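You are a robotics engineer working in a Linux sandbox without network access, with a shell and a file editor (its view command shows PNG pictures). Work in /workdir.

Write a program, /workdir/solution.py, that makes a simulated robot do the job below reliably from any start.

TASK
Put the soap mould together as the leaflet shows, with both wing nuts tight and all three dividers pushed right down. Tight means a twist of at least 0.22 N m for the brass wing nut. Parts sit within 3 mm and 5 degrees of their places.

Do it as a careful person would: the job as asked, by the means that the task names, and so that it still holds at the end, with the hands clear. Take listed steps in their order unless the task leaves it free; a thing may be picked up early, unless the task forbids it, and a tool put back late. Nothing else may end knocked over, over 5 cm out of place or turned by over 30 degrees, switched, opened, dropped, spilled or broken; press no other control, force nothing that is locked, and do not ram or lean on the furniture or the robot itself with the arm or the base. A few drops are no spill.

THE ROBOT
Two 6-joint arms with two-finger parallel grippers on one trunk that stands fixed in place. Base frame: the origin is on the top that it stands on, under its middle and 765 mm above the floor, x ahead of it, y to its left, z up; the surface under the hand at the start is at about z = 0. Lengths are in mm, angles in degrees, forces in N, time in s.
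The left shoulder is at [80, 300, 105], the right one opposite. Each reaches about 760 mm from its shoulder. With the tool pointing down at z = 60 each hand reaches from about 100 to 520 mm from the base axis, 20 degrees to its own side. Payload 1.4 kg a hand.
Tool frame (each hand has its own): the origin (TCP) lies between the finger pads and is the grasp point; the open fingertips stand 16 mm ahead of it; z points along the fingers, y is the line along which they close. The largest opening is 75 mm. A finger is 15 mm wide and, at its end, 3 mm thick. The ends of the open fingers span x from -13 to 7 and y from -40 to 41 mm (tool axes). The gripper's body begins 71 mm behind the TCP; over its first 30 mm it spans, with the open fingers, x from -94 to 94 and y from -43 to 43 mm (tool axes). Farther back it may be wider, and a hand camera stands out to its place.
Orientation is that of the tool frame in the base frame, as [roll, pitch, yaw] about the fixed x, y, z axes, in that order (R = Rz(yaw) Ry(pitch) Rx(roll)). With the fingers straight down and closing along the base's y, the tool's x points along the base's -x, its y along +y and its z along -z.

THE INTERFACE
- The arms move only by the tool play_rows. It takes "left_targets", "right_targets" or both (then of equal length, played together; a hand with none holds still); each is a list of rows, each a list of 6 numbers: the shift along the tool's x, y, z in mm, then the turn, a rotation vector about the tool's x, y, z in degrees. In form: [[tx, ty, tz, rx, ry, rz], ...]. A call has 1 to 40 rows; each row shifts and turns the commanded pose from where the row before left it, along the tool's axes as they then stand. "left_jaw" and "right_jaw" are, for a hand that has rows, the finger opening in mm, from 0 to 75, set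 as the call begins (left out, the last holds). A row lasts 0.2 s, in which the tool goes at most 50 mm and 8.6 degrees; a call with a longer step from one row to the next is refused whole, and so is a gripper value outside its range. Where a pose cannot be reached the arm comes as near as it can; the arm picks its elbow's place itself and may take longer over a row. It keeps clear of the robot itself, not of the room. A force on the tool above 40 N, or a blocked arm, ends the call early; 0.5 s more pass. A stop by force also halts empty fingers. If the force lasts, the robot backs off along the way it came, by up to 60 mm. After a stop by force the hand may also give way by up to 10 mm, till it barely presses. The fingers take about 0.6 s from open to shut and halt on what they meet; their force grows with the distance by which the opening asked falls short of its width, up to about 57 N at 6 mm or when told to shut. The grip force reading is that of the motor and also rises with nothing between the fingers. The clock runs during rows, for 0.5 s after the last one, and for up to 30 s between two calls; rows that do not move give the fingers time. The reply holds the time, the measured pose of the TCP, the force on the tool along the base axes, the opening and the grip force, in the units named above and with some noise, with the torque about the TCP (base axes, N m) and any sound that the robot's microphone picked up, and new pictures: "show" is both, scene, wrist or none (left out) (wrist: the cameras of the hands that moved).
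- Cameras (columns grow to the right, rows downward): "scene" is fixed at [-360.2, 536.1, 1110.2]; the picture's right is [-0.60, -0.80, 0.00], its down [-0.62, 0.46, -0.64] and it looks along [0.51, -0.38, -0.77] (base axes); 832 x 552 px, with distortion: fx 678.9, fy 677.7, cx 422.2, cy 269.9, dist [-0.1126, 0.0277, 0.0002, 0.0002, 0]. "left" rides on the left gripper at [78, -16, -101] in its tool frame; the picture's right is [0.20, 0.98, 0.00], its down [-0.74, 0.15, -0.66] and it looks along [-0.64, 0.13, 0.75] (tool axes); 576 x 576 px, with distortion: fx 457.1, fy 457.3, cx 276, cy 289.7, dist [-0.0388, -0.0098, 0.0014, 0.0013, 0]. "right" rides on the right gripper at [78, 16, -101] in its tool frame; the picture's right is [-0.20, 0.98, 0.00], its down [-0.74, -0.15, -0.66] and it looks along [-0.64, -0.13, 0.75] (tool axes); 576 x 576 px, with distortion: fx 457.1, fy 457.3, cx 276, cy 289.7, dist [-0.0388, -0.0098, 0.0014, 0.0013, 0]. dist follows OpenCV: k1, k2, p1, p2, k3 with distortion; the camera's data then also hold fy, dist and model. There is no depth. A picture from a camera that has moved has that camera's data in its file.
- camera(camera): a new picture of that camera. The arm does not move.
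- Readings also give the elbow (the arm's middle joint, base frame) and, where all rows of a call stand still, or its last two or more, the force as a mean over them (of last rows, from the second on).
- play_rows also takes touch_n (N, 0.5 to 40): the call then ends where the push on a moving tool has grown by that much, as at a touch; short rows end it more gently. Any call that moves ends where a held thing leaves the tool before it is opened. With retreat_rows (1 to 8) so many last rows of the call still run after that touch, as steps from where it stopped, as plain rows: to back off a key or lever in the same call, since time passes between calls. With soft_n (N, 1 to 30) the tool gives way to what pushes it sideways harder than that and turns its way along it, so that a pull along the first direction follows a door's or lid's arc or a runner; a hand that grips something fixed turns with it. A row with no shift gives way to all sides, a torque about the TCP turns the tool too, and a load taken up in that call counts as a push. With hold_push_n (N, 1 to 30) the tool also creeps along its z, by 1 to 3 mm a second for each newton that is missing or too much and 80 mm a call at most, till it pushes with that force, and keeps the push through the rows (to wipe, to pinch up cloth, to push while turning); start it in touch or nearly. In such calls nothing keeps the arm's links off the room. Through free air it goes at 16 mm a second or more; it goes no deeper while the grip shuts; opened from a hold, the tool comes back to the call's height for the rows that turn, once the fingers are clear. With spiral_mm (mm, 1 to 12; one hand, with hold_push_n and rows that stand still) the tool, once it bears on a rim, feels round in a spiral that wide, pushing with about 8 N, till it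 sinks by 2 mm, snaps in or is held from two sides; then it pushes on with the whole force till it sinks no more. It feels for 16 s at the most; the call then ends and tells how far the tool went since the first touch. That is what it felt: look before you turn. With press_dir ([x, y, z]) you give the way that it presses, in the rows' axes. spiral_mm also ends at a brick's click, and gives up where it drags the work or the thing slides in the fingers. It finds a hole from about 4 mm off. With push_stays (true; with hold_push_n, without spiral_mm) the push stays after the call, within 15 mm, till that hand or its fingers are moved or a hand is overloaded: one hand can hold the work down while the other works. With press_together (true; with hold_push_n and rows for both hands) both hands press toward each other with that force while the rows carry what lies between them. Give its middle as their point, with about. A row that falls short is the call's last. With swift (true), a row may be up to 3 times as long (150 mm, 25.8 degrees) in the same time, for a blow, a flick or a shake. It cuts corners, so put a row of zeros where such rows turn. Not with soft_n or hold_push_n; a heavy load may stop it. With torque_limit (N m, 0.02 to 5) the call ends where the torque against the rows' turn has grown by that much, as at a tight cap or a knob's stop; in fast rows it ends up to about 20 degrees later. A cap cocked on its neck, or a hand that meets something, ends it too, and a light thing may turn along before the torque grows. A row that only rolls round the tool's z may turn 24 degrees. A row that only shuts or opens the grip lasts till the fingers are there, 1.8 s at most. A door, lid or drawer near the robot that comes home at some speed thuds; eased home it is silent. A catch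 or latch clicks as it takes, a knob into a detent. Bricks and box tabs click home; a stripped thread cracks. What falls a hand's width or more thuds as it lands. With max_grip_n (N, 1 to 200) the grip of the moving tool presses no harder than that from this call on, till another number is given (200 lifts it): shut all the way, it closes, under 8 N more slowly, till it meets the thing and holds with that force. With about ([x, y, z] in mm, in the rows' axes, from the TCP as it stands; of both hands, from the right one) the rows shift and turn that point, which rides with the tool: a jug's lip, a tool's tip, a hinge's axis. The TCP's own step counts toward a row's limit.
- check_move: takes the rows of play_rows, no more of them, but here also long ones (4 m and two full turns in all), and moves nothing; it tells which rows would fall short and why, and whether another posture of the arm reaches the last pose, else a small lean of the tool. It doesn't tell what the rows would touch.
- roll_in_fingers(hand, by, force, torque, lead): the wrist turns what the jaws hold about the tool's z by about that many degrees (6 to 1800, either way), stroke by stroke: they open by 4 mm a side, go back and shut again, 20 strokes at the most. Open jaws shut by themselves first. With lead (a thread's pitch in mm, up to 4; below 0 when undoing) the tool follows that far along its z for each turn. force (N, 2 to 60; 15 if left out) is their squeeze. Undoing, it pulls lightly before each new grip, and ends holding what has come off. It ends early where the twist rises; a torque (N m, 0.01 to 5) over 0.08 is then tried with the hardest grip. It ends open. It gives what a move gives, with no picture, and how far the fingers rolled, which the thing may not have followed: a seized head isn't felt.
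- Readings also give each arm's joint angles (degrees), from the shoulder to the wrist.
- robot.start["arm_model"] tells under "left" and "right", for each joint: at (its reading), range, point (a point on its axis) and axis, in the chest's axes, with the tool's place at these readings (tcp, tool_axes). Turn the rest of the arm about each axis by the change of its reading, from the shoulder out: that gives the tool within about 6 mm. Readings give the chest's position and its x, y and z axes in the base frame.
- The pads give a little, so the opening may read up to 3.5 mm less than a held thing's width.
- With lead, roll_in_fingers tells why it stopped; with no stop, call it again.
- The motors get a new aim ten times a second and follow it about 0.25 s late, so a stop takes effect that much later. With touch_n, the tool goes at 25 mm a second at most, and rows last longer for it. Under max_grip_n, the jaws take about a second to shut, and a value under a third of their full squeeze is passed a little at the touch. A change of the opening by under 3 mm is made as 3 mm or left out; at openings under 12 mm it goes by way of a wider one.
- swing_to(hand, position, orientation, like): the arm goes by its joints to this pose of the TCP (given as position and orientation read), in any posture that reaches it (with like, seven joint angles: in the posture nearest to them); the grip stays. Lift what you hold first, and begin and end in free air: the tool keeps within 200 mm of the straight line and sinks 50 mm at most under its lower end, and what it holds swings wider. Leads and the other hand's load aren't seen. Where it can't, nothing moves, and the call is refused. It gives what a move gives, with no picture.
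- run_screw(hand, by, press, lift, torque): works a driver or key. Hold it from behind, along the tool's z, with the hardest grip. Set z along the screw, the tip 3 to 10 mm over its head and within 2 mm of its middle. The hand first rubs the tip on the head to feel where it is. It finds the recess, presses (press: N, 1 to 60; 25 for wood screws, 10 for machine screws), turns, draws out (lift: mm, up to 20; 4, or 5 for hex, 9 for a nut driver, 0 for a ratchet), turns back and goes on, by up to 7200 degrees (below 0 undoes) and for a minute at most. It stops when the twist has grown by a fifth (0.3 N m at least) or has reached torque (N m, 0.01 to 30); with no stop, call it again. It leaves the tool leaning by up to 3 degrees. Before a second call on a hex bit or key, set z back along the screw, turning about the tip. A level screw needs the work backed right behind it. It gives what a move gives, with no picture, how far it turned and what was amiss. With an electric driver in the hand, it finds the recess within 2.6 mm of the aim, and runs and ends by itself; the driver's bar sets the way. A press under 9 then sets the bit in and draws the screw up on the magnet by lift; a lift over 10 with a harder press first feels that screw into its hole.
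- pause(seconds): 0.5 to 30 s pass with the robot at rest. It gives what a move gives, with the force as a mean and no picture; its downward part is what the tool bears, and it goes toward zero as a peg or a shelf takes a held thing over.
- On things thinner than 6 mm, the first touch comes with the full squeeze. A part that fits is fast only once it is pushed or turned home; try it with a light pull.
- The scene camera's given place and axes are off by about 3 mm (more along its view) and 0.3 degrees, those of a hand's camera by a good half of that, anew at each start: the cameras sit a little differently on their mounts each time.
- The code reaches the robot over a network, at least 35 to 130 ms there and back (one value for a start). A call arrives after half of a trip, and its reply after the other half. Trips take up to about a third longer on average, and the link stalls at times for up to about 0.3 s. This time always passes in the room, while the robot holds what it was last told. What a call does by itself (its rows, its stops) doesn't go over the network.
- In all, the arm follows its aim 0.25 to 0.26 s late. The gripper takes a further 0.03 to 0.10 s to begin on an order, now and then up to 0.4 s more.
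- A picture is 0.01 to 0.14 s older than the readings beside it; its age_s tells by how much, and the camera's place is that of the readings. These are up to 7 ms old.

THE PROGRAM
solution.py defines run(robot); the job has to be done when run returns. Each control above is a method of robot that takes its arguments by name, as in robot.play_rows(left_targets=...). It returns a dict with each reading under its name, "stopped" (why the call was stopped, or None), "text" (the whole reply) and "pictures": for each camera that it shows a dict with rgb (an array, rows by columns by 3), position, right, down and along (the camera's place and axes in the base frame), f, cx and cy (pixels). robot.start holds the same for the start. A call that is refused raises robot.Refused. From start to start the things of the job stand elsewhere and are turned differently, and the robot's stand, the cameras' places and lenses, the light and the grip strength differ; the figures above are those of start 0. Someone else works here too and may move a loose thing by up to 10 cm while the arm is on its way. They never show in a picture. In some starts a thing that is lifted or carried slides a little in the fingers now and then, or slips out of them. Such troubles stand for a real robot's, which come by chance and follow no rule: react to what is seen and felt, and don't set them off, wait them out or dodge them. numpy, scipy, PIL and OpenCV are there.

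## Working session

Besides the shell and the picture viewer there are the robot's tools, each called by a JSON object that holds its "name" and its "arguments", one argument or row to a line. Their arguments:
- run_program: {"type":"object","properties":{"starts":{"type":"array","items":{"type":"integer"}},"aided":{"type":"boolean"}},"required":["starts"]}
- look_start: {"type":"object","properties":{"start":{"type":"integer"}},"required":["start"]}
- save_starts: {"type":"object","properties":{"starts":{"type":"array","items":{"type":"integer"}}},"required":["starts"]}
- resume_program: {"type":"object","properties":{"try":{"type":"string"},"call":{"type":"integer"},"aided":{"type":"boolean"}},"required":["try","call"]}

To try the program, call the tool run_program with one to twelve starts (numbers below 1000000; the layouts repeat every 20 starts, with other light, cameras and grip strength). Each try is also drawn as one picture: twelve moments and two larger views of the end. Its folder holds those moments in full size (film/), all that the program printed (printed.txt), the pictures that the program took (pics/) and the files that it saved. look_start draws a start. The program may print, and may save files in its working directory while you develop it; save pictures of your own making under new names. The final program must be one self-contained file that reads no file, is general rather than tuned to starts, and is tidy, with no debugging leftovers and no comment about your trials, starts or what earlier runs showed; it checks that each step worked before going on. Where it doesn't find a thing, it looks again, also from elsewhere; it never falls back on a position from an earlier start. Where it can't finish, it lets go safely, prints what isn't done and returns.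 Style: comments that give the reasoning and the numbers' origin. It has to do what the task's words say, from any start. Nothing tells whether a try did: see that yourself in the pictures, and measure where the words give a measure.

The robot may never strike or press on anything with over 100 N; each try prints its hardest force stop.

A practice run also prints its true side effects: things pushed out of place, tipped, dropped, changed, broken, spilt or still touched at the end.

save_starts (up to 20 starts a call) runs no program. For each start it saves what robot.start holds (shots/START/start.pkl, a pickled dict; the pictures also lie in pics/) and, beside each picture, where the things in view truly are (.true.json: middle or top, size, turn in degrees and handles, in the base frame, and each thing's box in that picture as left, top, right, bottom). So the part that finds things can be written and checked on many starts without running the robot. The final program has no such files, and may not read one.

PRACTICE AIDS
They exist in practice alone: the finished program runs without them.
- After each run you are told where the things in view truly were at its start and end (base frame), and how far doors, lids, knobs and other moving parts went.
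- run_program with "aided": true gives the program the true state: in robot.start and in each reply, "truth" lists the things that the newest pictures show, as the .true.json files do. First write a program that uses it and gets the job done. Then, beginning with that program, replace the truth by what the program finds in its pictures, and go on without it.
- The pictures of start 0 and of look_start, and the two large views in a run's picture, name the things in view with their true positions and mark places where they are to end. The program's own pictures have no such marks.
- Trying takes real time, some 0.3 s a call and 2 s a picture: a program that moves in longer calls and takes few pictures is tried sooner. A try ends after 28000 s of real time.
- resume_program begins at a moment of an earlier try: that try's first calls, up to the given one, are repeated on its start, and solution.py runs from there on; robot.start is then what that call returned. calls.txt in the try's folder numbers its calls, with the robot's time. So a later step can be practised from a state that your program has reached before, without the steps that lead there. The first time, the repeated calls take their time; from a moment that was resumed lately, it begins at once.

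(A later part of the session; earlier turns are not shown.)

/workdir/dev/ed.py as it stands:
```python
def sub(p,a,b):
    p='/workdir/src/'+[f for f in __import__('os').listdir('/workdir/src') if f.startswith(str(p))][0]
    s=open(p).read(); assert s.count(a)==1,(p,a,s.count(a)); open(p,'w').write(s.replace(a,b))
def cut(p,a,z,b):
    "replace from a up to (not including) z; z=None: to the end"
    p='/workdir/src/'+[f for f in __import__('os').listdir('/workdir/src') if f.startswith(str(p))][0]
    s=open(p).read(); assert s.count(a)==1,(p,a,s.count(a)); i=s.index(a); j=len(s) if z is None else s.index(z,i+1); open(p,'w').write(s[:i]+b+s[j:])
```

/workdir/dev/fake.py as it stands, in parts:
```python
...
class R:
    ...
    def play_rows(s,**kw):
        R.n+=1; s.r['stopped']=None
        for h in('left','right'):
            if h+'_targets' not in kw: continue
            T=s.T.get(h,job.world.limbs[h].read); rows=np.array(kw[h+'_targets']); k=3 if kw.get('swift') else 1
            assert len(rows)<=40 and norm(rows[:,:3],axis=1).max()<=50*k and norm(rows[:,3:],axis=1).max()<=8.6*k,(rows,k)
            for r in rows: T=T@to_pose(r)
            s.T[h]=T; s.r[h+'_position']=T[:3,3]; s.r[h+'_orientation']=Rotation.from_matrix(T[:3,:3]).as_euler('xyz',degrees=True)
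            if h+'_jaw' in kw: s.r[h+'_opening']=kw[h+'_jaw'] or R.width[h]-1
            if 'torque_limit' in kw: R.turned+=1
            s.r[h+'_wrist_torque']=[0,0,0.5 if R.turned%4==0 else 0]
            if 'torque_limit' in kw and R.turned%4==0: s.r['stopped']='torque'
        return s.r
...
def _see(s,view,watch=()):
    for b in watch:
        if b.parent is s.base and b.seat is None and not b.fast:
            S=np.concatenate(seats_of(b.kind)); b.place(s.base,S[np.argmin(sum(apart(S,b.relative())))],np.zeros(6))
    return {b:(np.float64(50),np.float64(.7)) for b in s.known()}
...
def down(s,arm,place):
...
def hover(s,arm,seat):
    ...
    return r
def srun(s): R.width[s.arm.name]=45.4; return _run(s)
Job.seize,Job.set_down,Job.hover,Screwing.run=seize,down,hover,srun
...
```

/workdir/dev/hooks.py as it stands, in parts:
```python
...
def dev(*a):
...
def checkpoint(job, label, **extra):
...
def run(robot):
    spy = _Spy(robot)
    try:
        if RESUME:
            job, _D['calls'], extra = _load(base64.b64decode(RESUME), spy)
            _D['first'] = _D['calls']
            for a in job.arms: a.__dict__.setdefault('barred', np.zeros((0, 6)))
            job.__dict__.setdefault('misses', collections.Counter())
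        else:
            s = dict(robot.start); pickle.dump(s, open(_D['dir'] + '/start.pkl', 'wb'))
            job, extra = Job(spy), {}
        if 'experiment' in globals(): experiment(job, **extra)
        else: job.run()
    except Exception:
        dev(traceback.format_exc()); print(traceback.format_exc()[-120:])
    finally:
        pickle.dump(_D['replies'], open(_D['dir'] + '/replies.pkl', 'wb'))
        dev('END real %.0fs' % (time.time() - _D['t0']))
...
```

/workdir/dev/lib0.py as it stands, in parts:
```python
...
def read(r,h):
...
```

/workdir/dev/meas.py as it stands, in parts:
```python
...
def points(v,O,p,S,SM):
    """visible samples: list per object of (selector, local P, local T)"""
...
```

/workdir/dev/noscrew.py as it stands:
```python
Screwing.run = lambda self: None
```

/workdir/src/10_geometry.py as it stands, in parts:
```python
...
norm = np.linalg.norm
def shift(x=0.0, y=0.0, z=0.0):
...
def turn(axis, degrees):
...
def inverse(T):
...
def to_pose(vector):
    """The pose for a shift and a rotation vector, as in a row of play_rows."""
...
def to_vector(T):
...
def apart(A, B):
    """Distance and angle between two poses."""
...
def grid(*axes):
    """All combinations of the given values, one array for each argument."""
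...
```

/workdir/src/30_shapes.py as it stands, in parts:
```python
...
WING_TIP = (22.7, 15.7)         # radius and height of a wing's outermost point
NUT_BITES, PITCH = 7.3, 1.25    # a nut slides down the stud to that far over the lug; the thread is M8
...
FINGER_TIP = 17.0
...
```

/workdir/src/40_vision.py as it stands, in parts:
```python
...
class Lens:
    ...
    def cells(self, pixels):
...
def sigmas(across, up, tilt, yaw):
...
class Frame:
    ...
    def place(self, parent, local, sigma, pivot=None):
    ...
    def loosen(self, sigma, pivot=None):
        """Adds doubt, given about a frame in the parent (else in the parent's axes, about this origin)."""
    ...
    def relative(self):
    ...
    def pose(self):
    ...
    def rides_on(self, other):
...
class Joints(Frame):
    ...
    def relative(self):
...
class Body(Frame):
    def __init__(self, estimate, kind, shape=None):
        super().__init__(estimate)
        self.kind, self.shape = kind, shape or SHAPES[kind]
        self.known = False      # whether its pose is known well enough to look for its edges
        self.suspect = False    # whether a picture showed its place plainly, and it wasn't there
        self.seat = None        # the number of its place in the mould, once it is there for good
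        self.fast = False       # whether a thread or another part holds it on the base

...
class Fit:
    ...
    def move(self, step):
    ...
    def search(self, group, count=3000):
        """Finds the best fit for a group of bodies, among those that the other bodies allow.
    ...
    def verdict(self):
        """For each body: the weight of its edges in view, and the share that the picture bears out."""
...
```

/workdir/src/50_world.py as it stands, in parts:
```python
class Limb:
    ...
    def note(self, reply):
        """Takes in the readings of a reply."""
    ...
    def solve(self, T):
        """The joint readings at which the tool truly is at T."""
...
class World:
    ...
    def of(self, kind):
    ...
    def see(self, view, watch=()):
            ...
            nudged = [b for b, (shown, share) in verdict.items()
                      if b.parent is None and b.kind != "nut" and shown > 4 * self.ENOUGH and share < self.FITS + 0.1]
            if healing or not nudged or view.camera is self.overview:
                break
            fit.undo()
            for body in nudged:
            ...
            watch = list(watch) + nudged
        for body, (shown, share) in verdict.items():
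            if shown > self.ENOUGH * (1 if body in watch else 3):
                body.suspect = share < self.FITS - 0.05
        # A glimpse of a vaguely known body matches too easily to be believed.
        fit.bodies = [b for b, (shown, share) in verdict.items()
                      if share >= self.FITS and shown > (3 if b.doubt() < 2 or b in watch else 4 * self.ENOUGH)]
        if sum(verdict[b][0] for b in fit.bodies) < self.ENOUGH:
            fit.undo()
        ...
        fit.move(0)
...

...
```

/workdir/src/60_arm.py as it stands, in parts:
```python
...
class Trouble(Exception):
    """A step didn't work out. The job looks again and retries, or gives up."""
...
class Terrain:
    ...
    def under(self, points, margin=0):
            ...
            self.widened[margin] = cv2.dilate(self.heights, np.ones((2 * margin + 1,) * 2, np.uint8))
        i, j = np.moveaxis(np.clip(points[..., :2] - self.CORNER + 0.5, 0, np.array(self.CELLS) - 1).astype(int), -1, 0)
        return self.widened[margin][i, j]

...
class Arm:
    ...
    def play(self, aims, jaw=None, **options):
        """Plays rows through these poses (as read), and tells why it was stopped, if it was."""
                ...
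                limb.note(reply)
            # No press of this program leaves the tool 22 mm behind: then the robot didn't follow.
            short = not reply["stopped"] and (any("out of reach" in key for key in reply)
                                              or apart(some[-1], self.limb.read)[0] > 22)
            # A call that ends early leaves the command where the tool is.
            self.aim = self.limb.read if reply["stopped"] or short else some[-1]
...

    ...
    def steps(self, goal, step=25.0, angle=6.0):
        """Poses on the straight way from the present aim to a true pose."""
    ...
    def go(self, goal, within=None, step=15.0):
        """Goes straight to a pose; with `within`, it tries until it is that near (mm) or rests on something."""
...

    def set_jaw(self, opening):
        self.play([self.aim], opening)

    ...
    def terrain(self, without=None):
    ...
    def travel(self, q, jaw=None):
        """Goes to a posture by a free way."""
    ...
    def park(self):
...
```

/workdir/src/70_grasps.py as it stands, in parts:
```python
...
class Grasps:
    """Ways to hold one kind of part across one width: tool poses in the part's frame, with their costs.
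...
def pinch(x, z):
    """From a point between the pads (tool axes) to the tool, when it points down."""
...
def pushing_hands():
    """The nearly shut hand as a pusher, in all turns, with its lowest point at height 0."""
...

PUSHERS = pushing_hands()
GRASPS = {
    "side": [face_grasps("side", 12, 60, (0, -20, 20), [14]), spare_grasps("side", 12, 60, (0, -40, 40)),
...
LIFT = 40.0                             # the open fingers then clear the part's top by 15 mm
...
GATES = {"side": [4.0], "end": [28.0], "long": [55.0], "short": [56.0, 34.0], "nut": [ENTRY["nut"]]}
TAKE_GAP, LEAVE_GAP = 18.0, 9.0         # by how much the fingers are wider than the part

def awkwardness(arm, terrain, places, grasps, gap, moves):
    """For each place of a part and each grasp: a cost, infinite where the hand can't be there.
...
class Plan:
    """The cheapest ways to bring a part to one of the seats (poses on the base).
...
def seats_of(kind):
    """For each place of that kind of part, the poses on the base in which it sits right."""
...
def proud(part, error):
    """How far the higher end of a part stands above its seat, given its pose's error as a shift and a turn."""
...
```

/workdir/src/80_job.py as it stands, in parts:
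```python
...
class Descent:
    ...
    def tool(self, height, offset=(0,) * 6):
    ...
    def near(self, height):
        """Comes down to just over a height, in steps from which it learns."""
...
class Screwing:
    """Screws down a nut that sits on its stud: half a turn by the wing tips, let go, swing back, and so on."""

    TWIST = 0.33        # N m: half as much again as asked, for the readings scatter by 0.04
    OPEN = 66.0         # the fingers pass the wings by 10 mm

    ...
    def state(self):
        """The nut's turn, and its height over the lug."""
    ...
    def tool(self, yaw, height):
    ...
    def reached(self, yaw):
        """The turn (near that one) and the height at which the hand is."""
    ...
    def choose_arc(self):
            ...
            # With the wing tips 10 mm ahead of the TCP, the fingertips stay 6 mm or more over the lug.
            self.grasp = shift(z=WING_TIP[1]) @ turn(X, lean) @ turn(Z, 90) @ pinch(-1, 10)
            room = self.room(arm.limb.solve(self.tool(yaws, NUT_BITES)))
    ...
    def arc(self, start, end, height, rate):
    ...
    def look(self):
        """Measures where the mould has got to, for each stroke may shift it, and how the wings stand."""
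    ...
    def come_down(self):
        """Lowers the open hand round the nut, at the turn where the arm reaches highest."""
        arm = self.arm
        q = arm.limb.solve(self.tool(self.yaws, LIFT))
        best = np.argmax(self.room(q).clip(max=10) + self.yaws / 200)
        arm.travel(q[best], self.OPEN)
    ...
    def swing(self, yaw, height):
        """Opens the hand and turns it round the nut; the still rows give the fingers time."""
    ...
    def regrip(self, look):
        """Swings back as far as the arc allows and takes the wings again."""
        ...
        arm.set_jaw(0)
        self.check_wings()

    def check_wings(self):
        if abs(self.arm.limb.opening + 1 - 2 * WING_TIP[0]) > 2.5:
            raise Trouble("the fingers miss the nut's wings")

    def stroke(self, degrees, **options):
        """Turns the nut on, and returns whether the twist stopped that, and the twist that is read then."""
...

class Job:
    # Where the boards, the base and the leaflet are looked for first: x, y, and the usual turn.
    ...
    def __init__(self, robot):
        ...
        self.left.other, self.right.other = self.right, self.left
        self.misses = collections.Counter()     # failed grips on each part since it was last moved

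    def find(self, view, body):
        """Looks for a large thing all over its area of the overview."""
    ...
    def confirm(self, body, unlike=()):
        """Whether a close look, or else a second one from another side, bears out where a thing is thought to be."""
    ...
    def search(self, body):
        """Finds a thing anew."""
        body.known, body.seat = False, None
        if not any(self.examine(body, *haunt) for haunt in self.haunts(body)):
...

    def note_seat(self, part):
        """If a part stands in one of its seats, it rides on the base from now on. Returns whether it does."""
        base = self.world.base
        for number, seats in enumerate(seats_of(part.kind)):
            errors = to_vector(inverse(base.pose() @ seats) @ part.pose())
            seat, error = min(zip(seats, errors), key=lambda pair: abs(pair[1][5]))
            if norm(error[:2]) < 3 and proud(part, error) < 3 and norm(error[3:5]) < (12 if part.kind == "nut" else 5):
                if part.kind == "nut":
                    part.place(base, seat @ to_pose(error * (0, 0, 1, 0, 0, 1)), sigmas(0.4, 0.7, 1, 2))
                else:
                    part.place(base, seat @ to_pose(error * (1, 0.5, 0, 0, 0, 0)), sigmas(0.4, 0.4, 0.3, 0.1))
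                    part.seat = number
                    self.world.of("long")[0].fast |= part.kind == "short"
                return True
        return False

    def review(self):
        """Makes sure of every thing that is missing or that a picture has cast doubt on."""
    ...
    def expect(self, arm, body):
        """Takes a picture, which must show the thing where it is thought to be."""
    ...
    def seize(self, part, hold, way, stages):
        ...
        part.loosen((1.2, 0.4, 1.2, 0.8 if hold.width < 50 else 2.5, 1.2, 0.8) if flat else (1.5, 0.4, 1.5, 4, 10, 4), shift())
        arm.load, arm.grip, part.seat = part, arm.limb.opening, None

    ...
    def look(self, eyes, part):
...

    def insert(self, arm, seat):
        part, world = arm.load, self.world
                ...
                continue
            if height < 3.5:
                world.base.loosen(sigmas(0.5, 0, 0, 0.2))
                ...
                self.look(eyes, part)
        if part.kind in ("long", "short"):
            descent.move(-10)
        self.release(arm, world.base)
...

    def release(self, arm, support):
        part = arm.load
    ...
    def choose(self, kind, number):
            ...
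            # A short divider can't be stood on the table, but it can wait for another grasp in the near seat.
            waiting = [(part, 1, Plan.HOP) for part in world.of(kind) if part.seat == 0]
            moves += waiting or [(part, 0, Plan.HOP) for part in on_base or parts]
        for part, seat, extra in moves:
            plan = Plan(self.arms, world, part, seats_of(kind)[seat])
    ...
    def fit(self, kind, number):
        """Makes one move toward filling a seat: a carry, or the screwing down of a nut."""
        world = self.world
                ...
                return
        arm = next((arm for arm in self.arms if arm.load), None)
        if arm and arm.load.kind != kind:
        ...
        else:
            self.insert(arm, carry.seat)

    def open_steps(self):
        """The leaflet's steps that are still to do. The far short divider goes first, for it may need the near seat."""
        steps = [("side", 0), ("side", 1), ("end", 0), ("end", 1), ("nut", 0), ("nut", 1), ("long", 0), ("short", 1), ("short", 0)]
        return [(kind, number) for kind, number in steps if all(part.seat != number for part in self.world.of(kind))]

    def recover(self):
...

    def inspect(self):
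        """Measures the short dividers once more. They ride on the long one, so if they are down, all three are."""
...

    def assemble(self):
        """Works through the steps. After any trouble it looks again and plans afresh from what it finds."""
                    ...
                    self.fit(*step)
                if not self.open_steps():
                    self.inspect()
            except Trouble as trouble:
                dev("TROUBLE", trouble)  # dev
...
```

```bash
cd /workdir && python3 - <<'EOF'
exec(open('dev/ed.py').read())
sub(60,'''        i, j = np.moveaxis(np.clip(points[..., :2] - self.CORNER + 0.5, 0, np.array(self.CELLS) - 1).astype(int), -1, 0)
''','''        cells = np.fmin(np.fmax(points[..., :2] - self.CORNER + 0.5, 0), np.array(self.CELLS) - 1)
        i, j = np.moveaxis(cells.astype(int), -1, 0)
''')
cut(60,'            # No press of this program leaves','            # A call that ends early','''            # The robot says if a row was out of reach; and no press of this program leaves the tool 30 mm behind.
            lacking = re.findall(r"short by ([\\d.]+) mm", str([reply[key] for key in reply if "out of reach" in key]))
            short = not reply["stopped"] and (any(float(mm) > 1 for mm in lacking) or apart(some[-1], self.limb.read)[0] > 30)
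''')
sub(60,'''    def set_jaw(self, opening):''','''    def bear_down(self):
        """Presses straight down with nearly the 40 N that would end a call, then eases off to a light touch.

        A push fit takes up to 25 N, and the joints' friction adds to the reading. The arm gives 1 mm for 2 to 3 N.
        """
        for _ in range(10):
            if self.limb.force[2] > 33:
                break
            deeper = np.clip((37 - self.limb.force[2]) / 3, 1.5, 7)
            dev("   press", self.pose()[2, 3], self.limb.force, deeper)  # dev
            if self.play(shift(z=np.linspace(0, -deeper, 4)[1:]) @ self.aim):
                break
        dev("   pressed", self.pose()[2, 3], self.limb.force)  # dev
        self.move(self.steps(shift(z=-2) @ self.pose(), 4))

    def set_jaw(self, opening):''')
sub(40,'''# the number of its place in the mould, once it is there for good
''','''# the number of the place in the mould where it stands
        self.home = False       # whether it is also pressed or screwed right down there
''')
sub(50,'''        for body, (shown, share) in verdict.items():
            if shown > self.ENOUGH * (1 if body in watch else 3):
                body.suspect = share < self.FITS - 0.05
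''','''        for body, (shown, share) in verdict.items():
            if shown > self.ENOUGH * (1 if body in watch else 3):
                # What stands on a body bears witness for it.
                weights, shares = np.transpose([v for b, v in verdict.items() if b.rides_on(body)])
                body.suspect = max(share, np.average(shares, weights=weights) - 0.1) < self.FITS - 0.05
''')
sub(70,'''TAKE_GAP, LEAVE_GAP''','''SNUG = 13.0                             # the dividers are a push fit, which begins to hold at about 9 mm
TAKE_GAP, LEAVE_GAP''')
sub(80,'TWIST = 0.33        # N m: half as much again as asked, for the readings scatter by 0.04','TWIST = 0.30        # N m: a third more than asked; from about 0.4 the wings slip in the fingers')
cut(80,'    def stroke(self','class Job:','''    def stroke(self, degrees, rate):
        """Turns the nut on, by `rate` degrees a row, and returns whether it resisted: the twist rose, or the wings slipped."""
        arm, (_, height), end = self.arm, self.state(), max(self.here - degrees, self.yaws[0])
        # Aiming 2 mm low presses with about 4 N: the thread catches, and the mould stays down.
        stopped = arm.play(self.arc(self.here, end, height - 2, rate) + self.arc(end, end, height - 2, 1) * 2,
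                           torque_limit=self.TWIST)
        yaw = self.reached((self.here + end) / 2)[0]
        height -= PITCH * (self.here - yaw) / 360
        dev("  stroke", self.here - yaw, self.reached(yaw)[1], height, arm.limb.opening, arm.limb.force, arm.limb.torque[2])  # dev
        self.note(yaw, height)
        self.here = yaw if stopped else end
        if stopped:
            self.offset = (arm.pose() - self.tool(yaw, height - 1))[:3, 3]      # a stop resets the command
        if height < NUT_BITES - PITCH:
            for part in [self.nut] + self.world.of("side") + self.world.of("end"):
                part.fast = True
        return bool(stopped)

    def run(self):
        """The nut counts as tight when it has resisted twice running, the second time against a slow turn."""
        entry = self.here = self.come_down()
        stops = 0
        # 11 half turns bring it down, and the thread may take two more to catch.
        for number in range(24):
            if not (stops and self.holds_wings() and self.here > self.yaws[0] + 35):
                self.regrip(look=number % 2 == 1 or stops)
            stops = stops + 1 if (self.stroke(70, 2.5) if stops else self.stroke(200, 8.2)) else 0
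            if stops == 2:
                break
        self.swing(entry, 2)
        self.arm.go(self.tool(entry, LIFT), step=8)
        self.look()
        dev("tight", stops / 100, self.state(), to_vector(self.world.base.pose()))  # dev
        if stops < 2 or self.state()[1] > 4:
            raise Trouble("the nut doesn't screw down")
        self.nut.home = True


''')
sub(80,'''        self.check_wings()

    def check_wings(self):
        if abs(self.arm.limb.opening + 1 - 2 * WING_TIP[0]) > 2.5:
            raise Trouble("the fingers miss the nut's wings")
''','''        if not self.holds_wings():
            raise Trouble("the fingers miss the nut's wings")

    def holds_wings(self):
        return abs(self.arm.limb.opening + 1 - 2 * WING_TIP[0]) < 2.5
''')
sub(80,'turn(Z, 90) @ pinch(-1, 10)','turn(Z, 90) @ pinch(-2.5, 10)')
sub(80,'body.known, body.seat = False, None','body.known, body.seat, body.home = False, None, False')
cut(80,'    def note_seat(self, part):','    def review','''    def note_seat(self, part):
        """If a part stands in one of its seats, it rides on the base from now on. Returns whether it does."""
        base, nut, divider = self.world.base, part.kind == "nut", part.kind in ("long", "short")
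        for number, seats in enumerate(seats_of(part.kind)):
            errors = to_vector(inverse(base.pose() @ seats) @ part.pose())
            seat, error = min(zip(seats, errors), key=lambda pair: abs(pair[1][5]))
            height = proud(part, error)
            if norm(error[:2]) < 3 and height < (SNUG if divider else 3) and norm(error[3:5]) < (12 if nut else 5):
                # The pictures are good to about 1 mm. In doubt, a divider gets pressed once more.
                part.seat, part.home = number, not nut and height < (1.5 if divider and not self.presses[part] else 3)
                kept = (0, 0, 1, 0, 0, 1) if nut else (1, 0.5, not part.home, 0, not part.home, 0)
                part.place(base, seat @ to_pose(error * kept), sigmas(0.4, 0.7, 1, 2) if nut else sigmas(0.4, 0.4, 0.3, 0.1))
                self.world.of("long")[0].fast |= part.kind == "short"
                return True
        return False

''')
sub(80,'''since it was last moved
''','''since it was last moved
        self.presses = collections.Counter()    # how often the fingertips have pressed each divider
''')
sub(80,'arm.load, arm.grip, part.seat = part, arm.limb.opening, None','arm.load, arm.grip, part.seat, part.home = part, arm.limb.opening, None, False')
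cut(80,'    def insert(self, arm, seat):','            if height < 3.5:','''    def insert(self, arm, seat, for_good):
        """Lowers the load into a seat. Where it lands on a rim instead, it is lifted a little and aimed anew."""
        part, world = arm.load, self.world
        descent, eyes = self.hover(arm, seat)
        checkpoint(self, "hover", arm=arm, seat=seat)  # dev
        gates, pecks, divider = list(GATES[part.kind]), 0, part.kind in ("long", "short")
        while True:
            if gates:
                descent.near(gates[0])
            # 8 mm beyond a rim, the soft arm presses with under 25 N.
            goal = max(gates.pop(0) - 8 if gates else descent.height() - 14, 6 if divider else -6)
            descent.move(goal)
            height = descent.height()
            if divider and height < SNUG:
                break
            if 1 < height < goal + 5:
                continue
''')
cut(80,'''        if part.kind in ("long", "short"):
            descent.move(-10)''','    def release','''        if divider and for_good:
            arm.bear_down()
        self.release(arm, world.base)
        self.look(eyes, part)
        dev("seated", descent.error(), pecks)  # dev
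        if part.suspect or not self.note_seat(part):
            part.known = False
            raise Trouble(f"the {part.kind} doesn't sit right")

    def press_home(self, part):
        """Presses a divider that stands proud with the shut fingertips, on the higher half of its upper edge."""
        length, top = part.shape.corners[:, [0, 2]].max(0)
        spot = lambda: part.pose() @ shift(length * np.clip(40 * part.pose()[2, 0], -0.55, 0.55), 0, top)
        costs = [awkwardness(arm, arm.terrain(), shift(z=3) @ spot()[None], PRESSERS, 0, [shift(z=LIFT) @ spot()[None]])[0]
                 for arm in self.arms]
        side, number = np.unravel_index(np.argmin(costs), np.shape(costs))
        arm, hand = self.arms[side], PRESSERS.poses[number]
        self.presses[part] += 1
        if np.isfinite(np.min(costs)):
            dev("press", part.kind, arm.name, np.min(costs), to_vector(part.relative()))  # dev
            arm.travel(arm.limb.solve(shift(z=LIFT) @ spot() @ hand), 60)
            self.expect(arm, part)
            arm.set_jaw(0)
            arm.go(shift(z=4) @ spot() @ hand, 1.5, step=6)
            arm.bear_down()
            arm.go(shift(z=LIFT) @ spot() @ hand, step=8)
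        self.measure(part)

    def measure(self, part):
        """Looks how far down a divider is."""
        part.loosen(sigmas(0.5, 1.5 + 3 * (not part.home), 1.5, 0.3))
        if not (self.confirm(part) and self.note_seat(part)):
            self.search(part)
        dev("measured", part.kind, part.seat, part.home, to_vector(part.relative()))  # dev

''')
sub(70,'''PUSHERS = pushing_hands()
''','''def pressing_hands():
    """The shut fingertips across a plate's upper edge, so that they can't slide off it."""
    yaw, lean, sway = grid((50, 90, 130, 230, 270, 310), np.arange(-30, 31, 10.0), np.arange(-30, 31, 10.0))
    return Grasps(0.0, turn(Y, sway) @ turn(X, lean / 2) @ turn(Z, yaw) @ pinch(0, FINGER_TIP), 0 * yaw)


PUSHERS, PRESSERS = pushing_hands(), pressing_hands()
''')
sub(80,'''            waiting = [(part, 1, Plan.HOP) for part in world.of(kind) if part.seat == 0]
            moves += waiting or [(part, 0, Plan.HOP) for part in on_base or parts]
''','''            near = [part for part in world.of(kind) if part.seat == 0]
            moves += [(part, 1, Plan.HOP) for part in near if not part.home]
            moves += [(part, 0, Plan.HOP) for part in on_base or parts if not near]
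''')
cut(80,'''        """Makes one move toward filling a seat''','''        arm = next(''','''        """Makes one move toward filling a seat: a carry, or the screwing or pressing down of what stands there."""
        world = self.world
        part = next((part for part in world.of(kind) if part.seat == number), None)
        if part and kind == "nut":
            return Screwing(self.arms, world, part).run()
        if part:
            return self.press_home(part)
''')
sub(80,'''        arm = self.arm
        q = arm.limb.solve(self.tool(self.yaws, LIFT))''','''        arm = self.arm
        arm.other.park()
        q = arm.limb.solve(self.tool(self.yaws, LIFT))''')
sub(80,'self.insert(arm, carry.seat)','self.insert(arm, carry.seat, np.array_equal(plan.seats, seats_of(kind)[number]))')
sub(80,'if all(part.seat != number for part in self.world.of(kind))]','\n                if not any(part.seat == number and part.home for part in self.world.of(kind))]')
sub(80,'for kind, number in steps \n','for kind, number in steps\n')
cut(80,'    def inspect(self):','    def assemble','')
sub(80,'''                if not self.open_steps():
                    self.inspect()
''','''                # The short dividers ride on the long one, so if they are still down at the end, all three are.
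                for part in [] if self.open_steps() else self.world.of("short"):
                    self.measure(part)
''')
EOF
sed -i "s/job.__dict__.setdefault('misses', collections.Counter())/job.__dict__.setdefault('misses', collections.Counter()); job.__dict__.setdefault('presses', collections.Counter())\n            for b in job.world.bodies: b.__dict__.setdefault('home', b.seat is not None)/" dev/hooks.py
echo 'def _r(self): self.nut.home = True
Screwing.run = _r' > dev/noscrew.py
python3 - <<'EOF'
s=open('/workdir/dev/fake.py').read()
s=s.replace("R.turned%4==0: s.r['stopped']","R.turned%5 in (0,4): s.r['stopped']")
s=s.replace("if b.parent is s.base and b.seat is None and not b.fast:","if b.parent is s.base and not b.home and not b.fast:")
s=s.replace("def srun(s)","Arm.bear_down=lambda s:None\ndef srun(s)")
s=s.replace("def srun(s): R.width[s.arm.name]=45.4;","def srun(s): s.note(s.state()[0],3); R.width[s.arm.name]=45.4; s.nut.fast=True;")
open('/workdir/dev/fake.py','w').write(s)
EOF
export OPENBLAS_NUM_THREADS=1; python3 dev/fake.py 13 2>&1 | tail -8; grep -m1 "carry long" runs/026_start11/log.txt runs/026_start18/log.txt | cut -c1-60
```

```text
487 TROUBLE no way to bring the short to its place
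491 TROUBLE no way to bring the short to its place
495 TROUBLE no way to bring the short to its place
499 TROUBLE no way to bring the short to its place
503 TROUBLE no way to bring the short to its place
Giving up: the short can't be fitted.
Not done: short 2.
13 calls 506 open [('short', 1)]  Lsi12 Lsi12 Ren30 Ren30 Len30 Rnu45 Rnu45 Lnu18 Llo4 Rsh4 61s
runs/026_start11/log.txt:518 818s carry long left 0.41 True 
runs/026_start18/log.txt:452 698s carry long left 0.11 True 
```

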